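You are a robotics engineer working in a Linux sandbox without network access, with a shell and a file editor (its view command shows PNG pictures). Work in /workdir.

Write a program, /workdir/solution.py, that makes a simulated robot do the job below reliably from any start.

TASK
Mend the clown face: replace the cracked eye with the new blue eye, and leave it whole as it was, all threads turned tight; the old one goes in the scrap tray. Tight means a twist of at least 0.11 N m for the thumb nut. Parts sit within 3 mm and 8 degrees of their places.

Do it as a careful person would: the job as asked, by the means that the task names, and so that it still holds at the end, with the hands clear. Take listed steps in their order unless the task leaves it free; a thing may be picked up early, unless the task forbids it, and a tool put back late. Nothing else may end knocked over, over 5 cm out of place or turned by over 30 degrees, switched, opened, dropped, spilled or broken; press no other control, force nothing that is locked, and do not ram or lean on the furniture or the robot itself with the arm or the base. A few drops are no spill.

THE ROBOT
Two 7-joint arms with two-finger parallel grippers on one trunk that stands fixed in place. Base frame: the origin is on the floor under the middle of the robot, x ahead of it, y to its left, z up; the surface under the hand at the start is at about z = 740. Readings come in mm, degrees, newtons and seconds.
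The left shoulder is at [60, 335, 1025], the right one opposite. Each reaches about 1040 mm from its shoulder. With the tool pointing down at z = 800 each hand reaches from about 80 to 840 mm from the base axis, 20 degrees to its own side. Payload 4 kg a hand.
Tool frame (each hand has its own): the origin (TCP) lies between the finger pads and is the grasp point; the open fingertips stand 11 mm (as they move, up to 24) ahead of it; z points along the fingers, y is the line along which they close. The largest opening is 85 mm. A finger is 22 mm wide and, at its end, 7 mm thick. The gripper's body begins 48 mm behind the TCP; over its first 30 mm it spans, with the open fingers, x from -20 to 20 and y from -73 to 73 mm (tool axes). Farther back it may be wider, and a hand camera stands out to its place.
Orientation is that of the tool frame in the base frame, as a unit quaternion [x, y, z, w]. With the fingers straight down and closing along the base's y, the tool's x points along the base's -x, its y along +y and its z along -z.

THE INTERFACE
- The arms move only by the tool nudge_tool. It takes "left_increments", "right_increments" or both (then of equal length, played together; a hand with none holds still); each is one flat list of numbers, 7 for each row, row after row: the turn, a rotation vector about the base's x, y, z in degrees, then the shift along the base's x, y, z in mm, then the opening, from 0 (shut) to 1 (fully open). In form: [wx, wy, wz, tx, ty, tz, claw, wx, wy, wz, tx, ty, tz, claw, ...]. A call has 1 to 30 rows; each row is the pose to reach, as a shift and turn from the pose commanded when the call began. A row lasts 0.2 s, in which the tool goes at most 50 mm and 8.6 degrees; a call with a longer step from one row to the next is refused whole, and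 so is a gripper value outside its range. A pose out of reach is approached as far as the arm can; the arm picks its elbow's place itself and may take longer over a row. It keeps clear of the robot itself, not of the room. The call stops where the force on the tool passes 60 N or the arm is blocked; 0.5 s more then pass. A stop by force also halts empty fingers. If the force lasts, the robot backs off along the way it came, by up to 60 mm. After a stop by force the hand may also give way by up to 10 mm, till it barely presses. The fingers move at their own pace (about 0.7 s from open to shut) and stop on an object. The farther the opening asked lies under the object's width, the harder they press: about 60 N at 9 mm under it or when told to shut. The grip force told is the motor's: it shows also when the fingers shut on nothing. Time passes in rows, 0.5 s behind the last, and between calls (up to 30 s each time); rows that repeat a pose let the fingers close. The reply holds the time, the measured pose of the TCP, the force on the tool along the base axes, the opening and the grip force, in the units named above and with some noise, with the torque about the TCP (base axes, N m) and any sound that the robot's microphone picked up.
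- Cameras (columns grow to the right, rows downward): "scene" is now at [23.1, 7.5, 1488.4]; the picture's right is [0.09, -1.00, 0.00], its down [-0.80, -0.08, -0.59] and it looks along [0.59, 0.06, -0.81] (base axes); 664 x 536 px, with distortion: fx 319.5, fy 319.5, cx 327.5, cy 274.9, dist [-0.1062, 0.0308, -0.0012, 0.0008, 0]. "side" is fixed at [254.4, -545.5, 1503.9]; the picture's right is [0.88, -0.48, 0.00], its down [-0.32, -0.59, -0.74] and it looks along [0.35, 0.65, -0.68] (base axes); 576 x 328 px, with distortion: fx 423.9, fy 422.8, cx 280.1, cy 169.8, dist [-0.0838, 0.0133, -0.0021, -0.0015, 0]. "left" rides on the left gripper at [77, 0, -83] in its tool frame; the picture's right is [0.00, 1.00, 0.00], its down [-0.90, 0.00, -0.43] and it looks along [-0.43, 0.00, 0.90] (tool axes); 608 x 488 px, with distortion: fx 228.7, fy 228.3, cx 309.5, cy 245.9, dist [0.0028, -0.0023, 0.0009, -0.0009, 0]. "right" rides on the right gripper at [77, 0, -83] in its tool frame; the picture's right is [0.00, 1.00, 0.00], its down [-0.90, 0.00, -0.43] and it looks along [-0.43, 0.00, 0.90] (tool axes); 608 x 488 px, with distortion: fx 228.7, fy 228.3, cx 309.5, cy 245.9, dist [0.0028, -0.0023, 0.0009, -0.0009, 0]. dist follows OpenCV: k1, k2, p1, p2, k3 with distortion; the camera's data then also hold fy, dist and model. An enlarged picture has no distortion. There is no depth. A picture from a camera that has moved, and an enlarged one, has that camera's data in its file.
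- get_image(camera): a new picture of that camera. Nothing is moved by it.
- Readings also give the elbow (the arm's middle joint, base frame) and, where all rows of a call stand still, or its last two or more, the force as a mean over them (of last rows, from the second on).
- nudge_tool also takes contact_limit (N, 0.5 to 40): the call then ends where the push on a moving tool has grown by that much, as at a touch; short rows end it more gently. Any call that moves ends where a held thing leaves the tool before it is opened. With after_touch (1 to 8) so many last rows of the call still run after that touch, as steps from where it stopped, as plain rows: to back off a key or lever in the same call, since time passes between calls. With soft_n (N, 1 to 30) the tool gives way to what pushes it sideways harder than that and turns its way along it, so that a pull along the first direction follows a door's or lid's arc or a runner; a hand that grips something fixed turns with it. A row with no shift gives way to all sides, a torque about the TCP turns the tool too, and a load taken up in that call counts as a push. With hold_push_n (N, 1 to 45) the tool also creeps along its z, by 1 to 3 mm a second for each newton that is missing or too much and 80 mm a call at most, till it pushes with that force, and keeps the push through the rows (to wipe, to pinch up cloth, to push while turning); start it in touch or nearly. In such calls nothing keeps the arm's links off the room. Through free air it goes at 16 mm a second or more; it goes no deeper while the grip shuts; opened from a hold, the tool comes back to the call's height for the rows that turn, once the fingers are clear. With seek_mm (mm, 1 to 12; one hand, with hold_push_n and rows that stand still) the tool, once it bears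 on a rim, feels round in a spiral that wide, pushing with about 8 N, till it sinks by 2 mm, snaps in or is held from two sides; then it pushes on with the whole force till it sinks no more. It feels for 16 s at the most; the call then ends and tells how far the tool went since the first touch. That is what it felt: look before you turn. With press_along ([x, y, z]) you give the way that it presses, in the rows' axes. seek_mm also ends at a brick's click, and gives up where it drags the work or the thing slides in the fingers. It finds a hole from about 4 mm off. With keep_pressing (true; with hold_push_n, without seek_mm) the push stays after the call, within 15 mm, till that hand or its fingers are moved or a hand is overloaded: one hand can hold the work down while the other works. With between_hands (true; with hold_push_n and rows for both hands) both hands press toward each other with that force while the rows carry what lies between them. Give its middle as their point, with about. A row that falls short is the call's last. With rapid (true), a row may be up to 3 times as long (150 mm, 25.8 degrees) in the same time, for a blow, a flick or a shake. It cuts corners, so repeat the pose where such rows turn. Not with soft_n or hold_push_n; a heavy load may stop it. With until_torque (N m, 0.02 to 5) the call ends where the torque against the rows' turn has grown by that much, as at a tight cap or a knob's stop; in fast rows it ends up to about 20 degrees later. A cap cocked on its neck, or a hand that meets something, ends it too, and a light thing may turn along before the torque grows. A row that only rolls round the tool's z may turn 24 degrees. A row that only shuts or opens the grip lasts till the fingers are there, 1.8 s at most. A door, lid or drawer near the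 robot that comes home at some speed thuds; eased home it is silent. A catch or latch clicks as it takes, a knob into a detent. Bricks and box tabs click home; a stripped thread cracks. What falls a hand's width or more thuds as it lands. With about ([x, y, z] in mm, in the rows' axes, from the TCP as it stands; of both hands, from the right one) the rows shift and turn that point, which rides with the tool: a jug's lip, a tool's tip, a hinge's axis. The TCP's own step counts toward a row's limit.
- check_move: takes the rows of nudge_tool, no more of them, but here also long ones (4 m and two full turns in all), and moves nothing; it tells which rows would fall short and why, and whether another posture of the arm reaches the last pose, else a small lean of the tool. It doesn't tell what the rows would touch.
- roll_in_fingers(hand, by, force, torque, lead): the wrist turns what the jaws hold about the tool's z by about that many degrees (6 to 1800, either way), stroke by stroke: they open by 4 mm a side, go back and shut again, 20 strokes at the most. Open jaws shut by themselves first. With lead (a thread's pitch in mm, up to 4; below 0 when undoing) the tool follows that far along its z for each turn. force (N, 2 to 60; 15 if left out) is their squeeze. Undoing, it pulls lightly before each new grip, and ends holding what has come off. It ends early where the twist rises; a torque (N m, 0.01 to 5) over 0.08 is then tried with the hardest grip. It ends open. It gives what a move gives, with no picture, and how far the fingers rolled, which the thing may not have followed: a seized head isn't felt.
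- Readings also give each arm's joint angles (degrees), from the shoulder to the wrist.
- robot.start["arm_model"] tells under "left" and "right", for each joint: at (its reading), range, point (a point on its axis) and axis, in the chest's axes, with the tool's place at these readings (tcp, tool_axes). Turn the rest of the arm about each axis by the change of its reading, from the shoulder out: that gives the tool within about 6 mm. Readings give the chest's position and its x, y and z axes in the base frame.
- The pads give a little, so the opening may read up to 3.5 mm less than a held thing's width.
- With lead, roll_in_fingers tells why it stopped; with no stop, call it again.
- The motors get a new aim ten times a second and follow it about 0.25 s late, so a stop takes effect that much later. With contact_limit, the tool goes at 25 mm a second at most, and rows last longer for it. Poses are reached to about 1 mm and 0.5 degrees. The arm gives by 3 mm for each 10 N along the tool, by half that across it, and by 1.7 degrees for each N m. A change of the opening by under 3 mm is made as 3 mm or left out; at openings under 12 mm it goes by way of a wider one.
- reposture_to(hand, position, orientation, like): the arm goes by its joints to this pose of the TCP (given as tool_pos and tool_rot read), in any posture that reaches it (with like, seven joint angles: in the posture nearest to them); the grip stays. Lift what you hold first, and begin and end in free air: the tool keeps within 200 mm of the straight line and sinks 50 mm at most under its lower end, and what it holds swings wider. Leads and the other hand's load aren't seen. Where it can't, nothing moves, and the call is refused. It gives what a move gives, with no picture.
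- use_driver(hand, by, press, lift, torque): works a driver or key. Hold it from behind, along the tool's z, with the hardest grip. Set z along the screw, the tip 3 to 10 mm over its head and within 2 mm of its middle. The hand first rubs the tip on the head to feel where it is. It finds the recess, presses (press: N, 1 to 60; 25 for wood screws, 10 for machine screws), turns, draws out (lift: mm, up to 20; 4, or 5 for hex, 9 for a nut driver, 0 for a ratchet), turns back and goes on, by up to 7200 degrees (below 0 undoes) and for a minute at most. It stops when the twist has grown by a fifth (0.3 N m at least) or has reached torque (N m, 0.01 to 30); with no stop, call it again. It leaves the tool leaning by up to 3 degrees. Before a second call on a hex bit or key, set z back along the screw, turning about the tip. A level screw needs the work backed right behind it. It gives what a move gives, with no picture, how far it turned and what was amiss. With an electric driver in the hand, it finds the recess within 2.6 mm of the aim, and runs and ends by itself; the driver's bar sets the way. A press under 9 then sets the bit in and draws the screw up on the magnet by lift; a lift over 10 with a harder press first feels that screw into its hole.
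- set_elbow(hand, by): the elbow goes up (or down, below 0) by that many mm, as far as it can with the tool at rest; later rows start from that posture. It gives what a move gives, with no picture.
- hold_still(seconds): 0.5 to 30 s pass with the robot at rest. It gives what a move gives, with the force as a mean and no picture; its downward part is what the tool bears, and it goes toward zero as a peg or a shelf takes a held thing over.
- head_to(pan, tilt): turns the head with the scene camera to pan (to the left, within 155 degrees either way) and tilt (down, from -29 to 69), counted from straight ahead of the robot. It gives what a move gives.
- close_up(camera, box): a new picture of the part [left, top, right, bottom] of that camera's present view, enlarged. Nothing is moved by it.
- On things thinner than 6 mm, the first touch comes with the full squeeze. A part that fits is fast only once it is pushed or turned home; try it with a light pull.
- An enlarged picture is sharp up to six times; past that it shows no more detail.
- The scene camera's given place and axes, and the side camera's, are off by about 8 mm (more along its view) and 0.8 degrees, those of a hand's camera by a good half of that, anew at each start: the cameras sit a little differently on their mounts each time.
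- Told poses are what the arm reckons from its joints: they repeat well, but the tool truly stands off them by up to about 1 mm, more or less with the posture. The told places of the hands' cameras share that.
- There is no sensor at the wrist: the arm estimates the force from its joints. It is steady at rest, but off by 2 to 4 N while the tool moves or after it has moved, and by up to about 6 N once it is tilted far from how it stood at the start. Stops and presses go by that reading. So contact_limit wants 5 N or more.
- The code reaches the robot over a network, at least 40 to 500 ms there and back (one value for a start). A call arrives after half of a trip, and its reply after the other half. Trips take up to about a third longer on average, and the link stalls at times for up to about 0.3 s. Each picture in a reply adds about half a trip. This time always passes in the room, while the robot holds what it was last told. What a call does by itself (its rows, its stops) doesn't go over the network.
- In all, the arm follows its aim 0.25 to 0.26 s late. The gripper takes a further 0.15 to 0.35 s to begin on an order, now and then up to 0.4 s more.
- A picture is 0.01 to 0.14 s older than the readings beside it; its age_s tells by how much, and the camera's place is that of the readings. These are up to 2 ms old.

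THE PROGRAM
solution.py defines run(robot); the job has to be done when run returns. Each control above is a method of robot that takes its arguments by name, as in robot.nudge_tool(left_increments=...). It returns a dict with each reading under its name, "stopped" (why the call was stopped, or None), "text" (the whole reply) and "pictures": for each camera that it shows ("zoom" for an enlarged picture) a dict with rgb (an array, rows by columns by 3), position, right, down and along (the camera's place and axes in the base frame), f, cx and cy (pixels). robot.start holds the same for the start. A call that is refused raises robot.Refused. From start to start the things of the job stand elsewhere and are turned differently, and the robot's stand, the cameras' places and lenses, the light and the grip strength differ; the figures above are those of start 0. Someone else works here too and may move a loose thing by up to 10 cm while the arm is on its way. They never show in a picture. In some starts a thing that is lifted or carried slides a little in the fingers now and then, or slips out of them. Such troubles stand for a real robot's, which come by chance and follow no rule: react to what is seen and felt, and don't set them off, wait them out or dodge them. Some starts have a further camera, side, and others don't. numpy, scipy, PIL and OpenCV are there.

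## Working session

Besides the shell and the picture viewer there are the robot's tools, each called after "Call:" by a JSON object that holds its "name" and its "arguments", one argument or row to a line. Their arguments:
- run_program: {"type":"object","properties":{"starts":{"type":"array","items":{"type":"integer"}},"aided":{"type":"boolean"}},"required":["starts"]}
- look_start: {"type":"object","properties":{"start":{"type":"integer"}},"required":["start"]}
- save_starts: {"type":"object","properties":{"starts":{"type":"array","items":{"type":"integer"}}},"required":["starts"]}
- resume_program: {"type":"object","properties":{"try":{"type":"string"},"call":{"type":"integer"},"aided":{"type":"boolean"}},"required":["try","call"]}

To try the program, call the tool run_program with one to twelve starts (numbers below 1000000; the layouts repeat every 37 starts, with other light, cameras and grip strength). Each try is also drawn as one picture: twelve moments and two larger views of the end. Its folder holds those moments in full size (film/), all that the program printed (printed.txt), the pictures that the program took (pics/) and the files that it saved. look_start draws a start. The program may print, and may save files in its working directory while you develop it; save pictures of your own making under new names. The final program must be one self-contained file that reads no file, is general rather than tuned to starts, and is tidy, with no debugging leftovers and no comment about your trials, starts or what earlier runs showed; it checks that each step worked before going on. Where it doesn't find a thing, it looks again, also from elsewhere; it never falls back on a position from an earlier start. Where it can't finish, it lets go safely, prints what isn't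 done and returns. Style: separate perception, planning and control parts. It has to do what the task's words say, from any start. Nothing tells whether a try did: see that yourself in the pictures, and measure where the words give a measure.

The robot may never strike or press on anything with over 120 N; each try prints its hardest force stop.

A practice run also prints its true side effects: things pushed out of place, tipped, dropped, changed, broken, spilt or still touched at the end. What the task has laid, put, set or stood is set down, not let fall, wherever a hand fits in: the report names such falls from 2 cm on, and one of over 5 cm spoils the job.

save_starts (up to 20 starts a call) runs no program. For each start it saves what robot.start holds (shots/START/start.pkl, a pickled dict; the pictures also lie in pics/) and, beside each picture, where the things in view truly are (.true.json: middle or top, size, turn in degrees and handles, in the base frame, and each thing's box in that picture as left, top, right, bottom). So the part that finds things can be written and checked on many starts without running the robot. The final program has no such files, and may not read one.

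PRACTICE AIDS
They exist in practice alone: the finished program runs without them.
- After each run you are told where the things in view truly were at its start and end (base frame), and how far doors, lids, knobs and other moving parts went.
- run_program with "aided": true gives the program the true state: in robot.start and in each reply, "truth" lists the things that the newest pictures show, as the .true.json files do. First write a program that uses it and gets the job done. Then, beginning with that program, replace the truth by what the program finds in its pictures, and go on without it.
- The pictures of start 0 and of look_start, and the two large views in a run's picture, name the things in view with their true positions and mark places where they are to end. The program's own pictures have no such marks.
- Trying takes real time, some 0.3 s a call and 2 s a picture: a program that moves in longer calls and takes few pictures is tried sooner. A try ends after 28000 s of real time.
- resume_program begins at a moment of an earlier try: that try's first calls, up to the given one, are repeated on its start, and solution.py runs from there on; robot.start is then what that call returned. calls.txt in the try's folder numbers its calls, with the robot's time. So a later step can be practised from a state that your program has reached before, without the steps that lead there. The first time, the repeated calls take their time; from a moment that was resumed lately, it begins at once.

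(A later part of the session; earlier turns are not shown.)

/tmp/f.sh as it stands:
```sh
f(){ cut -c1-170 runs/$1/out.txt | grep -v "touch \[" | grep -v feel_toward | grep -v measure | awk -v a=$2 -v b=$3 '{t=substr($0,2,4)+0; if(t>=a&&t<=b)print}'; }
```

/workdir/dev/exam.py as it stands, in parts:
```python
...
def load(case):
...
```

```bash
cd /workdir; python3 dev/sm.py 041; . /tmp/f.sh; f 041_start91 0 520 | head -150
```

```text
## 041_start56 [ 679 c378]  The clown face is mended, and the cracke cal 0.87 snap 33.4N g33.6 | pPa-0.4 nPa0.6 cPa-0.6 eSc0.0 eSe-0.5 cSe0.2 nSe-0.9 pSe0.3 | 40/0.06 5/-0.26 4/-0.24 4/-0.14 5/-0.07
      104c70 slid face plate Hold(0.90 pinch[-0.26 -0.12 16.59] swing-2.2) err[-1.4 -0.1  0.4] yaw-90.0 tilt3
      [ 372 c212] !! SETBACK the part slipped out of the fingers
      616c332 low refine face plate 0.09
      [ 616 c332] !! SETBACK the face plate is not where it should be
## 041_start76 [ 593 c324]  The clown face is mended, and the cracke cal 0.95 snap 27.5N g31.7 | pPa0.6 nPa-0.1 cPa0.3 eSc0.4 eSe-0.7 cSe-0.3 nSe-0.6 pSe-0.8 | 0/0.09 1/0.04 0/-0.11 -0/-0.06
## 041_start78 [ 634 c364]  The clown face is mended, and the cracke cal 0.97 snap 23.3N g34.0 | pPa0.2 nPa0.4 cPa-0.2 eSc0.2 eSe-0.4 cSe-0.0 nSe-1.0 pSe-0.5 | 2/0.07 28/-0.06 1/-0.06 1/-0.16 -0/-0.16
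      314c185 low refine new eye 0.05
      [ 314 c185] !! SETBACK the new eye is not where it should be
## 041_start80 [ 613 c340]  The clown face is mended, and the cracke cal 0.99 snap 25.8N g25.8 | pPa0.3 nPa0.1 cPa0.2 eSc0.3 eSe-0.3 cSe0.1 nSe-0.8 pSe-0.2 | 60/-0.25 25/-0.36 0/-0.23 1/-0.22 0/-0.21
## 041_start82 [ 628 c339]  The clown face is mended, and the cracke cal 0.97 snap 29.2N g39.7 | pPa0.0 nPa-0.1 cPa0.4 eSc0.3 eSe-0.2 cSe0.1 nSe-0.6 pSe0.2 | 10/-0.1 10/-0.24 10/-0.04 13/-0.12
      86c70 slid face plate Hold(0.92 pinch[-0.54 -0.15 16.07] swing2.7) err[ 0.6 -0.5  0.7] yaw-89.0 tilt1
      294c156 slid eye clamp Hold(0.96 pinch[-0.11  0.09 15.92] swing-2.7) err[-0.6 -0.9  0.3] yaw-85.0 tilt3
      323c180 low refine scrap tray 0.42
      590c315 slid face plate Hold(0.80 pinch[ 0.12  0.01 15.62] swing-0.3) err[ 0.2 -0.2  1.5] yaw-89.0 tilt2
## 041_start84 [ 649 c337]  The clown face is mended, and the cracke cal 0.98 snap 28.5N g30.2 | pPa0.2 nPa-0.3 cPa-0.2 eSc0.2 eSe-0.4 cSe0.3 nSe-0.8 pSe-0.2 | 40/0.05 3/0.05 9/0.04 10/-0.04 18/0.02
## 041_start86 [ 632 c327]  The clown face is mended, and the cracke cal 0.99 snap 23.0N g26.1 | pPa0.2 nPa0.5 cPa-0.1 eSc0.5 eSe-0.3 cSe0.1 nSe-0.9 pSe-0.6 | 0/-0.01 0/0.07 0/0.04 -0/0.07
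## 041_start88 [ 609 c358]  The clown face is mended, and the cracke cal 0.98 snap 33.0N g37.8 | pPa0.2 nPa-0.4 cPa-0.1 eSc0.3 eSe-0.4 cSe-0.6 nSe-0.9 pSe-0.9 | 59/-0.17 3/-0.21 2/-0.13 2/-0.26 5/-0.31
      [ 14 c14] !! SETBACK that is not the face
      334c200 low refine new eye 0.00
      [ 334 c200] !! SETBACK the new eye is not where it should be
      578c336 slid face plate Hold(0.77 pinch[-0.07  0.11 16.1 ] swing-2.9) err[ 1.1 -0.1  0.4] yaw-89.0 tilt4
## 041_start89 [ 626 c325]  The clown face is mended, and the cracke cal 0.99 snap 21.8N g26.7 | pPa-0.0 nPa0.5 cPa-0.1 eSc0.2 eSe-0.6 cSe-0.2 nSe-0.8 pSe-0.4 | 52/-0.03 4/0.09 1/-0.21 2/-0.24 4/-0.12
## 041_start90 [ 665 c334]  The clown face is mended, and the cracke cal 0.97 snap 27.8N g36.8 | pPa0.2 nPa-0.9 cPa-0.1 eSc0.3 eSe-0.4 cSe0.1 nSe-0.9 pSe-0.3 | 50/0.01 2/-0.22 1/-0.27 2/-0.27 4/-0.22
## 041_start91 [2105 c792]  Gave up: the hand cannot get at the new  cal 0.96 snap  | pPa-0.1 nPa0.0 cPa-0.4 eSc0.5 eSc21.2 eSc20.2 eSc20.8 |
      77c67 low recognise new eye 0.51
      77c67 low recognise new eye 0.41
      102c74 low recognise new eye 0.54
      102c74 low recognise new eye 0.26
      130c81 low recognise new eye 0.60
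      149c90 low recognise new eye 0.00
      149c90 low recognise new eye 0.16
      172c97 low recognise new eye 0.52
      172c97 low recognise new eye 0.18
## 041_start92 [ 846 c433]  The clown face is mended, and the cracke cal 0.97 snap 36.6N g53.8 | pPa0.9 cPa-0.2 eSc0.3 eSe-0.3 cSe-0.0 nSe-0.6 nSe-0.2 pSe-0.2 | 58/-0.3 3/-0.21 3/-0.24 4/-0.38 5/-0.14
      102c71 slid face plate Hold(0.83 pinch[ 1.03  0.06 16.09] swing3.8) err[-0.1  0.6  0.4] yaw-90.0 tilt3
      [ 293 c135] !! SETBACK the part slipped out of the fingers
      [ 364 c167] !! SETBACK the part slipped out of the fingers
      478c251 slid eye clamp Hold(0.85 pinch[ 0.08 -0.09 16.9 ] swing-0.6) err[-0.3  0.5  0. ] yaw-94.0 tilt1
      [ 507 c269] !! SETBACK the part slipped out of the fingers
      [ 537 c290] !! SETBACK the part slipped out of the fingers
      585c321 low refine thumb nut 0.59
[   9 c7] approach_face [639.64 -18.51 834.6 ]
[  14 c11]  = mount_by_fingers  Fit(0.79 P[ 539.3  -18.8 1004.3] h179.9 t179.9) [ 1.63 -1.95  3.85][ 0.   0.  -0.3]
[  15 c14]  = recognise_face  Fit(0.99 P[655.1 -13.8 792.5] h-0.4 t0.0) 
[  36 c37]  = mount_by_face  Fit(0.96 P[655.  -14.2 793.5] h0.1 t0.0) [ 1.63 -2.46  3.77][-0.19 -0.07 -0.37]
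[  36 c37]  = mount_by_face  Fit(0.96 P[655.  -14.2 793.5] h0.1 t0.0) [ 1.63 -2.46  3.77][-0.19 -0.07 -0.37]
[  36 c37] = approach_face  (()) 
[  39 c38] search scrap tray
[  56 c52]  examine (scrap tray) [ 653.61 -190.42  755.19]
[  62 c58]   = recognise scrap tray Fit(0.74 P[ 654.3 -189.7  741.2] h114.5 t0.0) err[0.3 1.3 1.2] yaw-65.0 tilt0
[  62 c58]  = examine  scrap tray 
[  62 c58] = search  scrap tray 
[  62 c58] search new eye
[  70 c61]  examine (new eye) [605.01 -13.79 759.19]
[  77 c67]   = recognise new eye Fit(0.51 P[590.6 -20.8 753.6][27. 85.  0.]) err[-58.4 -16.1 -51.9] yaw-90.0 tilt0
[  77 c67]   = recognise new eye Fit(0.41 P[588.7 -56.9 753.6][ 0. 85.  0.]) err[-58.4 -59.8 -51.9] yaw-90.0 tilt0
[  77 c68]  examine (new eye) [633.06  14.2  759.19]
[ 102 c74]   = recognise new eye Fit(0.54 P[589.  -13.6 753.6][-1. 85.  0.]) err[-58.1 -16.8 -51.9] yaw-90.0 tilt0
[ 102 c74]   = recognise new eye Fit(0.26 P[576.  -48.2 753.6][-292.   85.    0.]) err[-81.8 -35.4 -51.9] yaw-90.0 tilt0
[ 102 c75]  examine (new eye) [612.88 -46.29 811.49]
[ 130 c81]   = recognise new eye Fit(0.60 P[591.7 -22.7 753.6][27. 85.  0.]) err[-57.2 -18.1 -51.9] yaw-90.0 tilt0
[ 143 c84]  examine (new eye) [634.69 134.53 759.19]
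[ 149 c90]   = recognise new eye Fit(0.00 P[666.3 163.3 741.2] h0.0 t0.0) err[74.3 49.3  1.2] yaw88.0 tilt0
[ 149 c90]   = recognise new eye Fit(0.16 P[606.1 134.4 753.6][-190.   85.    0.]) err[-2.5 23.3 -4.9] yaw88.0 tilt0
[ 149 c91]  examine (new eye) [613.56 -37.01 759.19]
[ 172 c97]   = recognise new eye Fit(0.52 P[591.  -20.1 753.6][24. 85.  0.]) err[-57.6 -16.2 -51.9] yaw-90.0 tilt0
[ 172 c97]   = recognise new eye Fit(0.18 P[625.1 -66.2 753.6][-91.  85.   0.]) err[-39.1 -86.1 -51.9] yaw-90.0 tilt0
[ 172 c98]  examine (new eye) [641.43 -97.91 759.19]
[ 198 c104]   = recognise new eye Fit(0.26 P[ 619.  -151.7  753.6][-237.   85.    0.]) err[ -54.4 -140.6  -51.9] yaw-90.0 tilt0
[ 198 c104]   = recognise new eye Fit(0.27 P[588.8 -63.4 753.6][-117.   85.    0.]) err[-82.9 -81.5 -51.9] yaw-90.0 tilt0
[ 221 c107]  examine (new eye) [620.35  -7.19 759.19]
[ 228 c113]   = recognise new eye Fit(0.58 P[593.7  -2.9 753.6][-34.  85.   0.]) err[-56.3 -15.4 -51.9] yaw-90.0 tilt0
[ 228 c113]   = recognise new eye Fit(0.56 P[599.9 -29.1 753.6][-265.   85.    0.]) err[-65.6 -15.3 -51.9] yaw-90.0 tilt0
[ 228 c114]  examine (new eye) [581.38 -51.92 759.19]
[ 255 c120]   = recognise new eye Fit(0.12 P[579.8 -55.4 753.6][-124.   85.    0.]) err[-93.7 -72.4 -51.9] yaw-90.0 tilt0
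[ 255 c120]   = recognise new eye Fit(0.49 P[591.   -5.4 753.6][-29.  85.   0.]) err[-58.3 -16.7 -51.9] yaw-90.0 tilt0
[ 255 c121]  examine (new eye) [602.03 -85.7  759.19]
[ 281 c127]   = recognise new eye Fit(0.10 P[ 612.3 -144.7  753.6][-217.   85.    0.]) err[ -65.2 -137.4  -51.9] yaw-90.0 tilt0
[ 281 c127]   = recognise new eye Fit(0.00 P[ 592.7 -111.3  741.2] h0.0 t0.0) err[ -71.3 -114.3  -45.8] yaw-90.0 tilt0
[ 306 c130]  examine (new eye) [ 615.46 -105.12  759.19]
[ 314 c136]   = recognise new eye Fit(0.04 P[ 617.3 -136.7  753.6][-276.   85.    0.]) err[ -44.9 -122.8  -51.9] yaw-90.0 tilt0
[ 314 c136]   = recognise new eye Fit(0.20 P[ 626.7 -147.5  753.6][-262.   85.    0.]) err[ -39.8 -133.8  -51.9] yaw-90.0 tilt0
[ 314 c137]  examine (new eye) [630.98  66.87 759.19]
[ 340 c143]   = recognise new eye Fit(0.22 P[606.7  43.3 753.6][-267.   85.    0.]) err[ 13.8 -53.8  -4.9] yaw88.0 tilt0
[ 340 c143]   = recognise new eye Fit(0.00 P[660.9 104.8 741.2] h0.0 t0.0) err[68.9 -9.2  1.2] yaw88.0 tilt0
[ 340 c144]  examine (new eye) [583.79 -24.94 759.19]
[ 356 c150]   = recognise new eye Fit(0.54 P[619.3 -13.6 753.6][-181.   85.    0.]) err[-61.6 -16.2 -51.9] yaw-90.0 tilt0
[ 356 c150]   = recognise new eye Fit(0.15 P[594.  -58.7 753.6][-116.   85.    0.]) err[-77.4 -77.  -51.9] yaw-90.0 tilt0
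[ 377 c153]  examine (new eye) [711.06 141.28 759.19]
[ 385 c160]  examine (new eye) [645.3  104.25 759.19]
[ 390 c166]   = recognise new eye Fit(0.21 P[601.9 117.4 753.6][35. 85.  0.]) err[23.7 13.1 -4.9] yaw88.0 tilt0
[ 390 c166]   = recognise new eye Fit(0.00 P[635.1 148.4 741.2] h0.0 t0.0) err[43.1 34.4  1.2] yaw88.0 tilt0
[ 390 c167]  examine (new eye) [611.62  71.84 759.19]
[ 408 c173]   = recognise new eye Fit(0.00 P[643.7 106.2 741.2] h0.0 t0.0) err[51.7 -7.8  1.2] yaw88.0 tilt0
[ 408 c173]   = recognise new eye Fit(0.24 P[591.2 113.1 753.6][-101.   85.    0.]) err[ -4.1 -17.5  -4.9] yaw88.0 tilt0
[ 425 c176]  examine (new eye) [703.79 -37.27 811.49]
[ 433 c182]   = recognise new eye Fit(0.28 P[787.2 -19.9 753.6][-99.  85.   0.]) err[120.7 -39.6 -51.9] yaw-90.0 tilt0
[ 433 c182]   = recognise new eye Fit(0.17 P[671.  -73.9 753.6][-84.  85.   0.]) err[  8.7 -93.7 -51.9] yaw-90.0 tilt0
[ 433 c183]  examine (new eye) [607.09  -7.81 811.49]
[ 460 c189]   = recognise new eye Fit(0.59 P[591.6 -22.7 753.6][28. 85.  0.]) err[-57.4 -17.9 -51.9] yaw-90.0 tilt0
[ 460 c189]   = recognise new eye Fit(0.16 P[623.4 -63.2 753.6][-70.  85.   0.]) err[-34.7 -82.1 -51.9] yaw-90.0 tilt0
[ 460 c190]  examine (new eye) [606.55 -18.95 759.19]
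[ 486 c196]   = recognise new eye Fit(0.61 P[591.4 -20.1 753.6][26. 85.  0.]) err[-57.4 -15.6 -51.9] yaw-90.0 tilt0
[ 486 c196]  = examine  new eye 
[ 486 c196] = search  new eye 
[ 486 c196] bring face plate Parking
[ 486 c197]  = first_in_reach  Plan(-1.40 P[476.7 -14.2 800.2][ 0. -0.  0.]) 
[ 486 c197]  take face plate P[-7.9  0.  59. ][-0. -0.  0.]
[ 500 c200]   = refine face plate Fit(0.80 P[655.1 -14.1 793.5] h0.1 t0.0) err[0.5 0.9 1.8] yaw-90.0 tilt0
[ 502 c202]   = refine face plate Fit(0.74 P[655.3 -14.3 793.5] h0.3 t0.0) err[0.7 0.8 1.8] yaw-90.0 tilt0
[ 504 c204]   = take_hold face plate Hold(0.71 pinch[ 0.14  0.06 16.48] swing0.2) err[0.7 0.8 1.8] yaw-90.0 tilt0
[ 508 c206]     > nudge_tool heard: pop [647.5, -14.2, 891.2] F [-1.2, -2.8, -1.2] Tz 0.06 o 18.8 g 39.7 yaw 0.3
[ 508 c206]  put Parking
[ 508 c207]   = first_in_reach  Plan(-1.39 P[476.9 -14.3 802.7][-0. -0.  0.]) 
[ 512 c211]   = check_hold  Hold(0.90 pinch[ 0.09  0.06 16.81] swing2.6) err[1.2 1.1 1.6] yaw-90.0 tilt2
[ 512 c212]   = first_in_reach  Plan(-1.23 P[477.6 -14.3 803. ][-1. -3. -0.]) 
[ 517 c215]   = lower  -0.08 
[ 520 c218]   = refine face plate Fit(0.88 P[485.1 -13.8 741.2] h-0.2 t0.0) err[1.5 1.2 1.5] yaw-91.0 tilt0
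[ 520 c218] look_inside 
```

```bash
cd /workdir && cat /tmp/v.py; cat src/c_core.py
```

```text
import sys
exec(open('/workdir/dev/lib.py').read())
# v.py run:call ...
ims=[]
for a in sys.argv[1:]:
    n,cs=a.split(':'); V=Views(n.replace('_','_start'))
    for c in cs.split(','):
        v=V.at(int(c)); im=draw(v,None,None); im=cv2.resize(im,(400,320),interpolation=cv2.INTER_AREA)
        cv2.putText(im,f'{n} c{v.e["n"]}',(4,16),0,.5,(255,255,0),1); ims.append(im)
while len(ims)%4: ims.append(ims[0]*0)
cv2.imwrite('/tmp/m.png',np.vstack([np.hstack(ims[i:i+4]) for i in range(0,len(ims),4)])[...,::-1])
# ======================================================================================
# Perception: pictures, colours and the fitting of outlines
# ======================================================================================

def ramp(values, low, high):
    return np.clip((values - low) / (high - low), 0, 1)


# How much a pixel looks like each material, from its redness, yellowness and brightness,
# all three as logarithms and counted from the table's wood.
MATERIALS = {
    'wood': lambda red, yellow, light: (ramp(np.hypot(red, yellow), 0.16, 0.08)
                                        * ramp(light, -1.1, -0.7)),
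    'red': lambda red, yellow, light: ramp(red, 0.35, 0.85),
    'blue': lambda red, yellow, light: ramp(red, -0.25, -0.6),
    'brass': lambda red, yellow, light: ramp(yellow, 0.05, 0.45),
    'skin': lambda red, yellow, light: ramp(red - yellow, 0.03, 0.13) * ramp(yellow, -0.26, -0.16),
    'grey': lambda red, yellow, light: ramp(red + yellow, 0.05, -0.4),
    'pale': lambda red, yellow, light: ramp(red + yellow, 0, -0.26) * ramp(light, -0.7, -0.3),
    'slate': lambda red, yellow, light: ramp(red + yellow, 0, -0.3) * ramp(light, -0.1, -0.5),
    'dark': lambda red, yellow, light: ramp(light, -0.4, -1.3),
    'shade': lambda red, yellow, light: -1.5 * light,
}


def wood_colour(rgb):
    """The colour of the table's top, which fills much of any wide picture."""
    pixels = np.reshape(rgb, (-1, 3)).astype(np.float32) + 1
    red, green, blue = np.log(pixels).T
    wooden = (abs(red - green - 0.17) < 0.15) & (abs(green - blue - 0.31) < 0.16) & (green > 4.2)
    return np.median(pixels[wooden] if wooden.any() else pixels, axis=0)


class Camera:
    """What has been learnt about a camera: its error on the mount and the colour of wood in it."""

    def __init__(self):
        self.mount = np.eye(4)
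        self.wood = None


def told_pose(picture):
    axes = np.array([picture[name] for name in ('right', 'down', 'along')], float).T
    return pose(picture['position'], Rotation.from_matrix(axes).as_matrix())


class View:
    """An undistorted picture and the place it was taken from.

    A view from the hand also knows the tool's pose and the opening, and what the hand blocks.
    """

    def __init__(self, picture, camera, tool_place=None, opening=None):
        self.rgb = np.asarray(picture['rgb'], np.float32)
        self.camera = camera
        self.focal = float(picture['f'])
        self.centre = np.array([picture['cx'], picture['cy']], float)
        self.told = told_pose(picture)
        self.opening, self.tool, self.blinds = opening, None, []
        if tool_place is not None:
            self.tool = pose(tool_place, (self.told @ inverse(CAMERA_IN_TOOL))[:3, :3])
            self.told = self.tool @ CAMERA_IN_TOOL
            self.blinds = [carry(self.tool, solid) for solid in hand_in_view(opening)]
        self._colours = None
        self._materials = {}

    @property
    def frame(self):
        return self.told @ self.camera.mount

    @property
    def origin(self):
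        return self.frame[:3, 3]

    def project(self, points, frame=None):
        """The pixels of points, and how many pixels a millimetre spans at each."""
        local = carry(inverse(self.frame if frame is None else frame), points)
        scale = self.focal / np.maximum(local[..., 2], 5.0)
        return self.centre + local[..., :2] * scale[..., None], scale

    def ray(self, pixels):
        flat = (np.asarray(pixels, float) - self.centre) / self.focal
        return unit(np.concatenate([flat, np.ones_like(flat[..., :1])], -1) @ self.frame[:3, :3].T)

    def at_height(self, pixels, height):
        ray = self.ray(pixels)
        return self.origin + ray * (height - self.origin[2]) / np.minimum(ray[..., 2:], -0.02)

    def holds(self, pixels, margin=0):
        size = np.array(self.rgb.shape[1::-1])
        return np.all((pixels >= margin) & (pixels <= size - 1 - margin), axis=-1)

    def cover(self, solids, frame=None):
        """The mask of the pixels that some convex solids cover."""
        mask = np.zeros(self.rgb.shape[:2], np.uint8)
        for solid in solids:
            pixels = np.clip(self.project(solid, frame)[0], -4000, 4000)
            cv2.fillConvexPoly(mask, cv2.convexHull(np.round(pixels).astype(np.int32)), 1)
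        return mask.astype(bool)

    def material(self, name):
        if self._colours is None:
            levels = np.log(cv2.GaussianBlur(self.rgb, (0, 0), 0.9) / self.camera.wood + 0.03)
            red, green, blue = np.moveaxis(levels, -1, 0)
            self._colours = red - green, green - blue, green
        if name not in self._materials:
            self._materials[name] = MATERIALS[name](*self._colours)
        return self._materials[name]


def sample(image, pixels):
    return ndimage.map_coordinates(image, [pixels[..., 1], pixels[..., 0]], order=1, mode='nearest')


def trace(outline, place, view, frame):
    """The points of an outline as a view sees it, in the part's frame, and their normals."""
    points = outline.points
    if outline.solid:
        pixels = view.project(carry(place, points), frame)[0]
        points = points[cv2.convexHull(pixels.astype(np.float32), returnPoints=False)[:, 0]]
        ring = np.vstack([points, points[:1]])
        pixels, scale = view.project(carry(place, ring), frame)
        along = np.r_[0, np.cumsum(np.linalg.norm(np.diff(pixels, axis=0), axis=1))] / scale.mean()
        stations = np.arange(0, along[-1] - 0.4, 0.8)
        points = np.column_stack([np.interp(stations, along, axis) for axis in ring.T])
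    pixels = view.project(carry(place, points), frame)[0]
    chords = np.roll(pixels, -1, 0) - np.roll(pixels, 1, 0)
    normals = unit(chords[:, ::-1] * [1, -1] + 1e-9)
    return points, normals * np.sign(np.sum(normals * (pixels - pixels.mean(0))))


EDGE_DOUBT = 0.8
Marks = namedtuple('Marks', 'points normals edges found')


def locate_edges(view, outline, lines, half):
    """Where the outline's material ends on each line of pixels, in samples from the middle.

    The material picks the edge; the steepest change of colour next to it tells its exact place.
    """
    layers = np.array([sample(layer, lines) for layer in np.moveaxis(view.rgb, -1, 0)])
    steepness = np.linalg.norm(ndimage.gaussian_filter1d(layers, half / 2.5, order=1), axis=0)
    if outline.material is None:
        level = ndimage.uniform_filter1d(np.linalg.norm(layers, axis=0), 2 * half + 1)
        drops = np.minimum(5 * half * steepness / (level + 40), 0.6)
    else:
        kernel = np.r_[np.arange(1, half + 1), 0, -np.arange(half, 0, -1)] / (half * (half + 1) / 2)
        drops = ndimage.correlate1d(sample(view.material(outline.material), lines), kernel)
    middle, rows = lines.shape[1] // 2, np.arange(len(lines))
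    places = np.arange(2 * half + 1, 2 * (middle - half))
    nearness = 1 - 0.5 * ((places - middle) / (places[-1] - middle)) ** 2
    picked = places[np.argmax(drops[:, places] * nearness, axis=1)]
    around = picked[:, None] + np.arange(-half, half + 1)
    best = around[rows, np.argmax(steepness[rows[:, None], around], axis=1)]
    before, peak, after = (steepness[rows, best + k] for k in (-1, 0, 1))
    fine = np.clip(0.5 * (after - before) / np.maximum(2 * peak - before - after, 1e-6), -1, 1)
    return best + fine - middle, drops[rows, picked]


def screened(points, origin, screens):
    """Which points have a convex solid, given by its planes, between them and the origin."""
    hidden = np.zeros(len(points), bool)
    for planes in screens:
        heights = planes[:, :3] @ origin + planes[:, 3] + 0.3
        rates = (points - origin) @ planes[:, :3].T + 1e-12
        crossings = -heights / rates
        enter = np.where(rates < 0, crossings, 0).max(axis=1)
        hidden |= enter < np.where(rates > 0, crossings, 1).min(axis=1).clip(max=0.992)
    return hidden


def facing_outlines(shape, place, origin):
    """Those outlines of a shape that face a camera."""
    return [outline for outline in shape
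            if unit(origin - carry(place, outline.points.mean(0))) @ place[:3, 2] * outline.facing
            >= outline.facing ** 2]


def find_edges(shape, place, view, frame, blocked, screens, reach):
    """Looks across each outline of a shape, up to `reach` either way, for the edge it makes."""
    marks = [Marks(np.zeros((0, 3)), np.zeros((0, 2)), np.zeros((0, 2)), np.zeros(0, bool))]
    for outline in facing_outlines(shape, place, frame[:3, 3]):
        points, normals = trace(outline, place, view, frame)
        pixels, scale = view.project(carry(place, points), frame)
        hidden = blocked | view.cover([carry(place, solid) for solid in outline.behind], frame)
        seen = view.holds(pixels, 2) & (sample(hidden.view(np.uint8), pixels) == 0)
        seen &= ~screened(carry(place, points), frame[:3, 3], screens)
        if not seen.any():
            continue
        points, normals, pixels, scale = points[seen], normals[seen], pixels[seen], scale.mean()
        step = max(0.5, 0.06 * scale)
        half = max(3, int(round(0.4 * scale / step)))
        count = max(3, int(reach * scale / step)) + 2 * half + 1
        lines = pixels[:, None] + np.arange(-count, count + 1)[:, None] * step * normals[:, None]
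        offsets, strengths = locate_edges(view, outline, lines, half)
        marks.append(Marks(points, normals, pixels + step * offsets[:, None] * normals,
                           strengths > 0.13))
    return Marks(*(np.concatenate(column) for column in zip(*marks)))


Fit = namedtuple('Fit', 'place score mount')


def fit(shape, guess, views, slack, reach=4.0, axes=np.eye(3), pivot=None, others=(),
        mount_slack=(0,) * 6, anchors=()):
    """Moves a shape from a guess until its outlines lie on the edges in the views.

    `slack` tells how far it is expected to shift along and turn about `axes`, and `mount_slack`
    the same for the camera on its mount; what has no slack stays as it is. `others` are solids
    that may stand in front of it, `anchors` further (view, shape, pose) triples with a known pose.
    The score is the share of the visible outline that has found its edge.
    """
    slack = np.array([*slack, *mount_slack], float)
    free = np.flatnonzero(slack)
    pivot = carry(guess, shape[0].points.mean(0) if pivot is None else pivot)
    screens = [ConvexHull(solid).equations for solid in others]
    blocked = [view.cover(view.blinds) for view in views]
    blocked += [view.cover([]) for view, _, _ in anchors]

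    def unpack(values):
        change = np.zeros(12)
        change[free] = values * slack[free]
        spin = turn(axes @ change[3:6])
        place = pose(pivot - spin @ pivot + axes @ change[:3], spin) @ guess
        sights = [(view, shape, place) for view in views] + list(anchors)
        return sights, sights[0][0].camera.mount @ pose(change[6:9], turn(change[9:]))

    def misses(values, marks):
        sights, mount = unpack(values)
        parts = []
        for (view, _, place), mark in zip(sights, marks):
            pixels, scale = view.project(carry(place, mark.points), view.told @ mount)
            parts.append(np.sum((pixels - mark.edges) * mark.normals, axis=1) / scale)
        return np.concatenate(parts)

    values = np.zeros(len(free))
    for width in [*np.geomspace(reach, 0.8, 1 + int(2 * np.log2(reach / 0.8))), 0.8]:
        sights, mount = unpack(values)
        marks = [find_edges(outlines, place, view, view.told @ mount, mask, screens, width)
                 for (view, outlines, place), mask in zip(sights, blocked)]
        found = np.concatenate([mark.found for mark in marks])
        if found.sum() < 6:
            return Fit(sights[0][2], 0.0, mount)
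        miss = misses(values, marks)
        slopes = np.array([(misses(values + 1e-3 * way, marks) - miss) / 1e-3
                           for way in np.eye(len(free))]).reshape(len(free), len(miss)).T
        for _ in range(3):
            weights = found / (1 + (miss / (0.3 * width)) ** 2) / (EDGE_DOUBT * width) ** 2
            stiffness = slopes.T @ (slopes * weights[:, None]) + np.eye(len(free))
            step = -np.linalg.solve(stiffness, slopes.T @ (weights * miss) + values)
            values, miss = values + step, miss + slopes @ step
    sights, mount = unpack(values)
    tolerance = max(0.45, 0.9 / min(view.project(place[:3, 3])[1] for view, _, place in sights))
    hits = np.sum(found & (np.abs(miss) < tolerance))
    return Fit(sights[0][2], float(hits / max(len(miss), 40)), mount)
```

```bash
cd /workdir && cat src/d_find.py; python3 - <<'E'
import pickle
L=pickle.load(open('runs/041_start91/views.pkl','rb'))
print([(i,v['n']) for i,v in enumerate(L)][:60])
E
```

```text
# ======================================================================================
# Perception: finding the parts, on the table and in the hand
# ======================================================================================

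TABLE_ABOUT = 740.0


def disc(radius):
    return cv2.getStructuringElement(cv2.MORPH_ELLIPSE, (2 * radius + 1,) * 2)


Patch = namedtuple('Patch', 'view pixel place')


def patches(view, part, level, known=()):
    """The patches of a part's material and size in a view, were the part to stand at that level."""
    mask = (view.material(part.material) > 0.5) & ~view.cover([*view.blinds, *known])
    mask = cv2.morphologyEx(ndimage.binary_fill_holes(mask).view(np.uint8), cv2.MORPH_OPEN, disc(1))
    _, _, boxes, pixels = cv2.connectedComponentsWithStats(mask)
    places = view.at_height(pixels, level + part.middle[2])
    areas = boxes[:, 4] * (view.ray(pixels) @ view.frame[:3, 2]) / view.project(places)[1] ** 2
    return [Patch(view, pixel, place) for pixel, place, area
            in list(zip(pixels, places, areas))[1:] if part.areas[0] < area < part.areas[1]]


def share_of(view, material, points):
    """How much of what a view shows at some points is of a material."""
    pixels = view.project(points)[0]
    seen = view.holds(pixels) & (sample(view.cover(view.blinds).view(np.uint8), pixels) == 0)
    return float(np.sum(sample(view.material(material), pixels)[seen]) / max(seen.sum(), 1))


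def noses(view):
    """Red patches that may be the clown's nose, first those with most of the table round them."""
    def wood_around(patch):
        rings = [arc(radius, TABLE_ABOUT, patch.place, 90, 270, 6) for radius in (90, 120, 150)]
        return share_of(view, 'wood', np.vstack(rings))

    found = patches(view, PLATE, TABLE_ABOUT + HEAD_ABOVE_TABLE)
    return sorted((patch for patch in found if wood_around(patch) > 0.35),
                  key=wood_around, reverse=True)


def crossing(patches):
    """The point nearest to the lines of sight of some patches, and how far it is off them."""
    rays = [patch.view.ray(patch.pixel) for patch in patches]
    across = np.array([np.eye(3) - np.outer(ray, ray) for ray in rays])
    origins = np.array([patch.view.origin for patch in patches])
    point = np.linalg.lstsq(np.vstack(across), np.einsum('nij,nj->ni', across, origins).ravel(),
                            rcond=None)[0]
    return point, np.linalg.norm(np.einsum('nij,nj->ni', across, point - origins), axis=1).max()


def middles(part, views, level, known=()):
    """Points where two views agree on a patch of a part's material."""
    first, second = (patches(view, part, level, known) for view in views)
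    crossings = [crossing((one, other)) for one in first for other in second]
    return [point for point, miss in crossings if miss < 2 + 0.15 * part.radius]


def attitudes(part):
    """The ways in which a part comes to rest, as poses on a table at height 0."""
    if part.is_round:
        return part.standing + [spun(heading) @ part.lying for heading in range(0, 360, 30)]
    return [spun(heading) @ stance for stance in part.stances for heading in range(0, 360, 24)]


def refine(part, guess, views, others=(), reach=4.0):
    """The fit of a part that keeps its height and its tilt."""
    spin = 0 if part.is_round and tilt_of(guess) < 5 else 3 * reach
    return fit(part.shape, guess, views, (reach, reach, 0, 0, 0, spin), reach, others=others)


def tumbles(part):
    """The ways in which a part may be turned when it leans on something."""
    tips = [spun(way) @ pose(axes=turn((0, tilt, 0))) @ spun(-way) for tilt in part.tilts
            for way in np.linspace(0, 360, 1 + int(11 * np.sin(np.radians(tilt))), endpoint=False)]
    return tips if part.is_round else [tip @ rest for tip in tips for rest in attitudes(part)]


def best_of(fits):
    return max(fits, key=lambda found: found.score)


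def recognise(part, middle, views, table, others=()):
    """The best fit of a part round a point: at rest on the table, or else leaning on something."""
    def centred(attitude):
        return shifted(attitude, middle - carry(attitude, part.middle))

    def loosely(guess, reach=5.0):
        return fit(part.shape, guess, views, (5, 5, 5, 15, 15, 15), reach, pivot=part.middle,
                   others=others)

    resting = best_of(refine(part, pose([*centred(rest)[:2, 3], table]) @ rest, views, others,
                             5.0 + 0.1 * part.radius) for rest in attitudes(part))
    if part is TRAY:
        return resting
    fits = [loosely(resting.place)]
    if max(resting.score, fits[0].score) < 0.8:
        rough = sorted((loosely(centred(tumble), 12.0) for tumble in tumbles(part)),
                       key=lambda found: found.score)
        fits += [loosely(found.place) for found in rough[-3:]]
    leaning = best_of(fits)
    return leaning if leaning.score > max(0.72, resting.score + 0.1) else resting


def recognise_face(middle, views):
    """The best fit of the nose and the mouth round a point, for a face that looks straight up."""
    guesses = [upright(middle, heading) @ pose(-PLATE.middle) for heading in range(0, 360, 20)]
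    centred = fit(PLATE.shape[:1], guesses[0], views, (6, 6, 6, 0, 0, 0), 6.0).place
    fits = [fit(PLATE.shape[:2], shifted(guess, (centred - guesses[0])[:3, 3]), views,
                (2, 2, 2, 0, 0, 12), pivot=PLATE.middle) for guess in guesses]
    return best_of(fits)


def mount_by_fingers(view):
    """Where the hand's camera sits on its mount, from where it sees the finger pads."""
    pads = pad_outlines(view.opening)
    return fit(pads, view.tool, [], (0,) * 6, 12.0, mount_slack=(5, 5, 8, 0, 0, 0.5),
               anchors=[(view, pads, view.tool)])


def mount_by_face(head, views, finger_view, reach):
    """The head's pose and the camera's mount together, from views of the face from many sides."""
    return fit(PLATE.shape[:2], head, views, (5, 5, 5, 0, 0, 5), reach, pivot=PLATE.middle,
               mount_slack=(4, 4, 6, 1, 1, 1),
               anchors=[(finger_view, pad_outlines(finger_view.opening), finger_view.tool)])


def blueness(view, place):
    """How blue the iris of an eye at that place looks."""
    return share_of(view, 'blue', carry(place, lathe([(3.8, 34), (5.2, 33.6)])))


Hold = namedtuple('Hold', 'part place score')


def take_hold(part, place, view, others):
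    """How a part lies in the fingers that have just shut on it where it rests."""
    axes = view.tool[:3, :3]
    level = turn(UP * bearing(axes[:, 1]))
    slack = (1.5, 0.6, 0, 0, 0, 0 if part.is_round and tilt_of(place) < 5 else 2)
    found = fit(part.shape, place, [view], slack, 2.5, level, part.pinch, others)
    place = found.place if found.score > 0.45 else place
    return Hold(part, inverse(view.tool) @ place, found.score)


def check_hold(hold, view):
    """How a carried part lies in the fingers now: it may have slid or swung. None if not seen."""
    part, place, axes = hold.part, view.tool @ hold.place, view.tool[:3, :3]
    same = fit(part.shape, place, [view], (0,) * 6, 0.8)
    if same.score > max(0.55, hold.score - 0.12):
        return hold
    pinch = carry(place, part.pinch)
    turns = [(0, swing, 0) for swing in (0, 9, -9, 18, -18, 30, -30)]
    turns += [] if part.is_round else [(0, 0, twist) for twist in (6, -6, 14, -14)]
    best = best_of(fit(part.shape, pose(pinch, turn(axes @ vector)) @ shifted(place, -pinch),
                       [view], (2, 0.5, 2, 2, 7, 4), 4.0, axes, part.pinch) for vector in turns)
    if best.score > max(0.5, same.score + 0.12):
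        return Hold(part, inverse(view.tool) @ best.place, best.score)
    return hold if same.score > 0.42 else None


[(0, 7), (1, 10), (2, 11), (3, 13), (4, 14), (5, 17), (6, 18), (7, 21), (8, 24), (9, 27), (10, 30), (11, 33), (12, 35), (13, 36), (14, 37), (15, 41), (16, 43), (17, 46), (18, 49), (19, 52), (20, 55), (21, 58), (22, 61), (23, 64), (24, 67), (25, 68), (26, 71), (27, 74), (28, 75), (29, 78), (30, 81), (31, 84), (32, 87), (33, 90), (34, 91), (35, 94), (36, 97), (37, 98), (38, 101), (39, 104), (40, 107), (41, 110), (42, 113), (43, 114), (44, 117), (45, 120), (46, 121), (47, 124), (48, 127), (49, 130), (50, 133), (51, 136), (52, 137), (53, 140), (54, 143), (55, 144), (56, 147), (57, 150), (58, 153), (59, 156)]
```

```bash
cd /workdir && python3 /tmp/v.py 041_91:7,10,17,36,61,64,67,84,87,170,173,196; cat dev/lib.py; cat src/b_shapes.py | sed -n 1,140p
```

```text
import sys;sys.path.insert(0,'/workdir/dev')
from logs import *
import glob,os
for f in sorted(glob.glob('/workdir/src/[a-z]_*.py')): exec(compile(open(f).read(),f,'exec'))
np.set_printoptions(precision=2,suppress=True,linewidth=170)
def tr(e,name,near=None):
    c=[t for t in e['truth'] if t['name']==name]
    if near is not None: c.sort(key=lambda t:np.linalg.norm(np.array(t['centre'][:2])-near[:2]))
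    return c[0] if c else None
def miss(view,shape,place,others=(),reach=1.):
    m=find_edges(shape,place,view,view.frame,view.cover(view.blinds),[ConvexHull(s).equations for s in others],reach); px,sc=view.project(carry(place,m.points))
    return m,np.sum((m.edges-px)*m.normals,1)/sc
def draw(view,shape,place,others=(),gamma=1):
    im=(255*np.clip(view.rgb*(np.array([205,175,130])/view.camera.wood)/255,0,1)**gamma).astype(np.uint8).copy()
    bl=view.cover(view.blinds); im[bl]=im[bl]*.7+np.array([0,0,50])
    if shape is None: return im
    m,ms=miss(view,shape,place,others,.8); px,sc=view.project(carry(place,m.points))
    for p,d,f in zip(px,ms,m.found):
        cv2.circle(im,tuple(np.round(p*8).astype(int)),9,(0,255,0) if f and abs(d)<max(.45,.9/sc.mean()) else (255,0,255),-1,cv2.LINE_AA,3)
    return im
CAL=[f'018_start{s}' for s in (0,5,14,15,9,11)]
def camtool(e): return View(e['pic'],None).told@inverse(CAMERA_IN_TOOL)
class Run:
    def __init__(s,n):
        s.n=n; s.L=log(n); s.cam=Camera(); s.cam.mount,s.b,s.H,s.nose,s.cam.wood=pickle.load(open('/workdir/dev/cal.pkl','rb'))[n]
        s.head=upright(s.nose+[7.9,0,-42.3]); s.table=s.head[2,3]-52.3
    def v(s,tag,k=0):
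        e=s.L[tag] if isinstance(tag,int) else get(s.L,tag,k)
        v=View(e['pic'],s.cam,e['p'] if s.b is None else camtool(e)[:3,3]-s.b,e['o']); v.e=e; return v
PARTS={p.name:p for p in (PLATE,NUT,CLAMP,TRAY,OLD_EYE,NEW_EYE,GOOD_EYE)}
class Views:
    def __init__(s,n): s.n=n; s.L=pickle.load(open(f'/workdir/runs/{n}/views.pkl','rb'))
    def at(s,c):
        e=min(s.L,key=lambda e:abs(e['n']-c)); return s.view(e)
    def view(s,e):
        cam=Camera(); cam.mount,cam.wood=e['mount'],e['wood']
        if e['tool'] is not None and e['n']<30: cam.mount=s.L[-1]['mount']
        v=View(dict(e['pic'],rgb=cv2.imdecode(e['jpg'],1)),cam,None if e['tool'] is None else e['tool'][:3,3],e['o']); v.e=e
        if e['head'] is not None:
            v.bench=Bench(e['head']); v.bench.places={PARTS[k]:p for k,p in e['places'].items()}
        v.hold=Hold(PARTS[e['hold'][0]],*e['hold'][1:]) if e['hold'] else None
        return v
# An outline is a closed curve, or the silhouette of a convex solid, with a material inside it
# (None: any edge will do). It is seen only while the part's top faces the camera by at least the
# cosine `facing` (below 0: its underside), and only where the solids in `behind` don't cover it.
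Outline = namedtuple('Outline', 'points material solid facing behind', defaults=(False, 0.0, ()))

# The hand, in the tool frame.

FINGERS_DOWN = np.diag([-1.0, 1.0, -1.0])
CAMERA_IN_TOOL = pose((77, 0, -83), turn((0, -25.54, 0)) @ turn((0, 0, 90)))
PINCH_AHEAD = 16.0
WIDE_OPEN = 85.0
BEHIND_THE_FINGERS = [corners((-20, 20), (-73, 73), (-48, -78)),
                      corners((45, 100), (-25, 25), (-68, -110)),
                      lathe([(48, -78), (48, -160), (60, -200), (60, -320)], step=25)]


def tool_pose(place, yaw=0.0, lean=0.0, roll=0.0):
    """The tool pointing down, leant toward its camera, rolled toward a finger, and then yawed."""
    axes = Rotation.from_euler('ZXY', (yaw, roll, -lean), degrees=True).as_matrix()
    return pose(place, axes @ FINGERS_DOWN)


def backed(tool, distance):
    return tool @ pose((0, 0, -distance))


def tip_reach(opening):
    """How far the fingertips stand ahead of the TCP: the fingers swing on links as they close."""
    return 11.4 + 57.15 * (np.sqrt(1 - (opening / 114.3 - 0.096) ** 2) - 0.7604)


def pad_solid(opening, side):
    tip = tip_reach(opening)
    bend = np.radians(np.linspace(0, 90, 6))
    edge = np.vstack([np.c_[5.8 + 5.2 * np.cos(bend), tip - 5.2 + 5.2 * np.sin(bend)],
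                      [11, tip - 37.5]])
    return np.array([(way * x, side * (opening / 2 + y), z)
                     for x, z in edge for way in (1, -1) for y in (0, 6.5)])


def link_solids(opening, side):
    """The back of a finger and the two links that carry it."""
    tip, half = tip_reach(opening), opening / 2
    return [corners((-8, 8), side * np.array([half + 7, half + 14.5]), (tip - 7, tip - 45)),
            np.vstack([corners((-14, 14), side * np.array([half + 3, half + 20]), [tip - 35]),
                       corners((-20, 20), side * np.array([half + 1, half + 12]), [tip - 50]),
                       corners((-20, 20), side * np.array([6, 20]), [-75])]),
            np.vstack([corners((-12, 12), side * np.array([half + 10, half + 30]), [tip - 41]),
                       corners((-12, 12), side * np.array([half + 20, half + 35]), [tip - 52]),
                       corners((-12, 12), side * np.array([48, 68]), [-85])])]


def finger_solids(opening):
    return [solid for side in (1, -1)
            for solid in (pad_solid(opening, side), *link_solids(opening, side))]


def hand_in_view(opening):
    """Solids that cover all that the hand's camera sees of the hand."""
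    return [corners((-30, 30), (-55, 55), (-54, -80)),
            *finger_solids(opening - 0.8), *finger_solids(opening + 2)]


@lru_cache(None)
def hand_points(opening):
    return np.vstack([*(wire(solid) for solid in finger_solids(opening)),
                      *(wire(solid, 8.0) for solid in BEHIND_THE_FINGERS)])


HAND_HULL = hand_points(28)[ConvexHull(hand_points(28)).vertices]


def pad_outlines(opening):
    return [Outline(pad_solid(opening, side), 'dark', True, behind=link_solids(opening, side))
            for side in (1, -1)]


# The parts. Each frame has its origin on the part's underside; x points from chin to brow.


class Part:
    """A loose thing: how it looks, what room it takes and how it is held.

    `patch` tells the material by which it is searched for, the middle of that patch and the range
    of its area; `sure` is the share of its outline that has to be seen. A round part may also rest
    on its side or on its top, in the poses `lying` and `overturned`. Any other is looked for in its
    `stances`, and both kinds at some `tilts` from these. `pinch` is the point between the pads,
    `floor` the least height of the fingertips, `width` the opening when it is held, `spins` the
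    ways round it can be held, and `depth` how far it has to rise to leave its seat.
    """

    def __init__(self, name, shape, solids, patch, sure=0.55, lying=None, overturned=None,
                 stances=(np.eye(4),), tilts=range(0, 181, 30), pinch=(0, 0, 0), floor=0.0,
                 width=0.0, spins=range(0, 360, 10), depth=0.0):
        self.name, self.shape, self.solids, self.sure = name, shape, solids, sure
        self.lying, self.is_round = lying, lying is not None
        self.stances, self.tilts = stances, tilts
        self.standing = [np.eye(4)] + ([] if overturned is None else [overturned])
        self.material, self.middle, self.areas = patch
        self.pinch, self.floor, self.width = np.array(pinch, float), floor, width
        self.spins, self.depth = spins, depth
        self.points = np.vstack([wire(solid) for solid in solids])
        self.centre = (self.points.min(0) + self.points.max(0)) / 2
        self.radius = np.linalg.norm(self.points - self.centre, axis=1).max()


def make_plate():
    middle = np.array([-7.9, 0.0, 42.3])
    nose = lathe(dome(9.5, 11, middle[2], -70), middle[:2])
    across = np.linspace(-0.9, 0.9, 25)
    mouth = np.vstack([np.c_[-32.0 + 11.3 * across ** 2, 14.15 * across, 28.65 + 2.6 * across ** 2],
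                       np.c_[-25.6 + 4.9 * across ** 2, -14.15 * across, np.full(25, 31.4)]])
    rounding = [(np.cos(angle) ** 0.69, 31.2 * np.sin(angle) ** 0.69)
                for angle in np.radians(np.arange(0, 89, 8))]
    shell = lathe(rounding, step=0.08) * [47.6, 42.6, 1]
    coarse = lathe(rounding[::2], step=0.35) * [47.6, 42.6, 1]
    return Part('face plate',
                [Outline(nose, 'red', True), Outline(mouth, 'red', facing=0.2, behind=[nose]),
                 Outline(shell, None, True, behind=[nose])],
                [coarse, lathe(dome(9.5, 11, middle[2], -70)[::4], middle[:2], 5)],
                ('red', middle, (130, 520)), tilts=(0, 25, 50),
                pinch=middle + UP * 0.7, floor=33, width=18.8, depth=36)


def make_overturned(plate):
    """The face plate as it looks when it has fallen on its nose: a bowl with a thin rim."""
    rims = [arc(1, 0, step=0.02) * size for size in ((47.2, 42.2, 0), (44.3, 39.4, 0))]
    return Part(plate.name, [Outline(rim, None, facing=-0.35) for rim in rims], plate.solids,
                ('skin', (0, 0, 9), (3000, 9000)), sure=0.65, tilts=(125, 150))


def make_nut():
    wheel, collar = [(9.68, 2.1), (9.68, 10.5)], [(6.75, 0), (6.75, 2.1)]
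    body, foot = lathe(wheel, step=0.7), lathe(collar, step=0.7)
    return Part('thumb nut',
                [Outline(body, 'brass', True, behind=[foot]),
                 Outline(foot, 'brass', True, behind=[body]),
                 *(Outline(arc(radius, height, step=0.6), None, facing=facing)
                   for radius, height, facing in ((3.32, 10.5, 0.3), (9.54, 10.5, 0.3),
                                                  (3.32, 0, -0.3), (9.54, 2.1, -0.3))),
```

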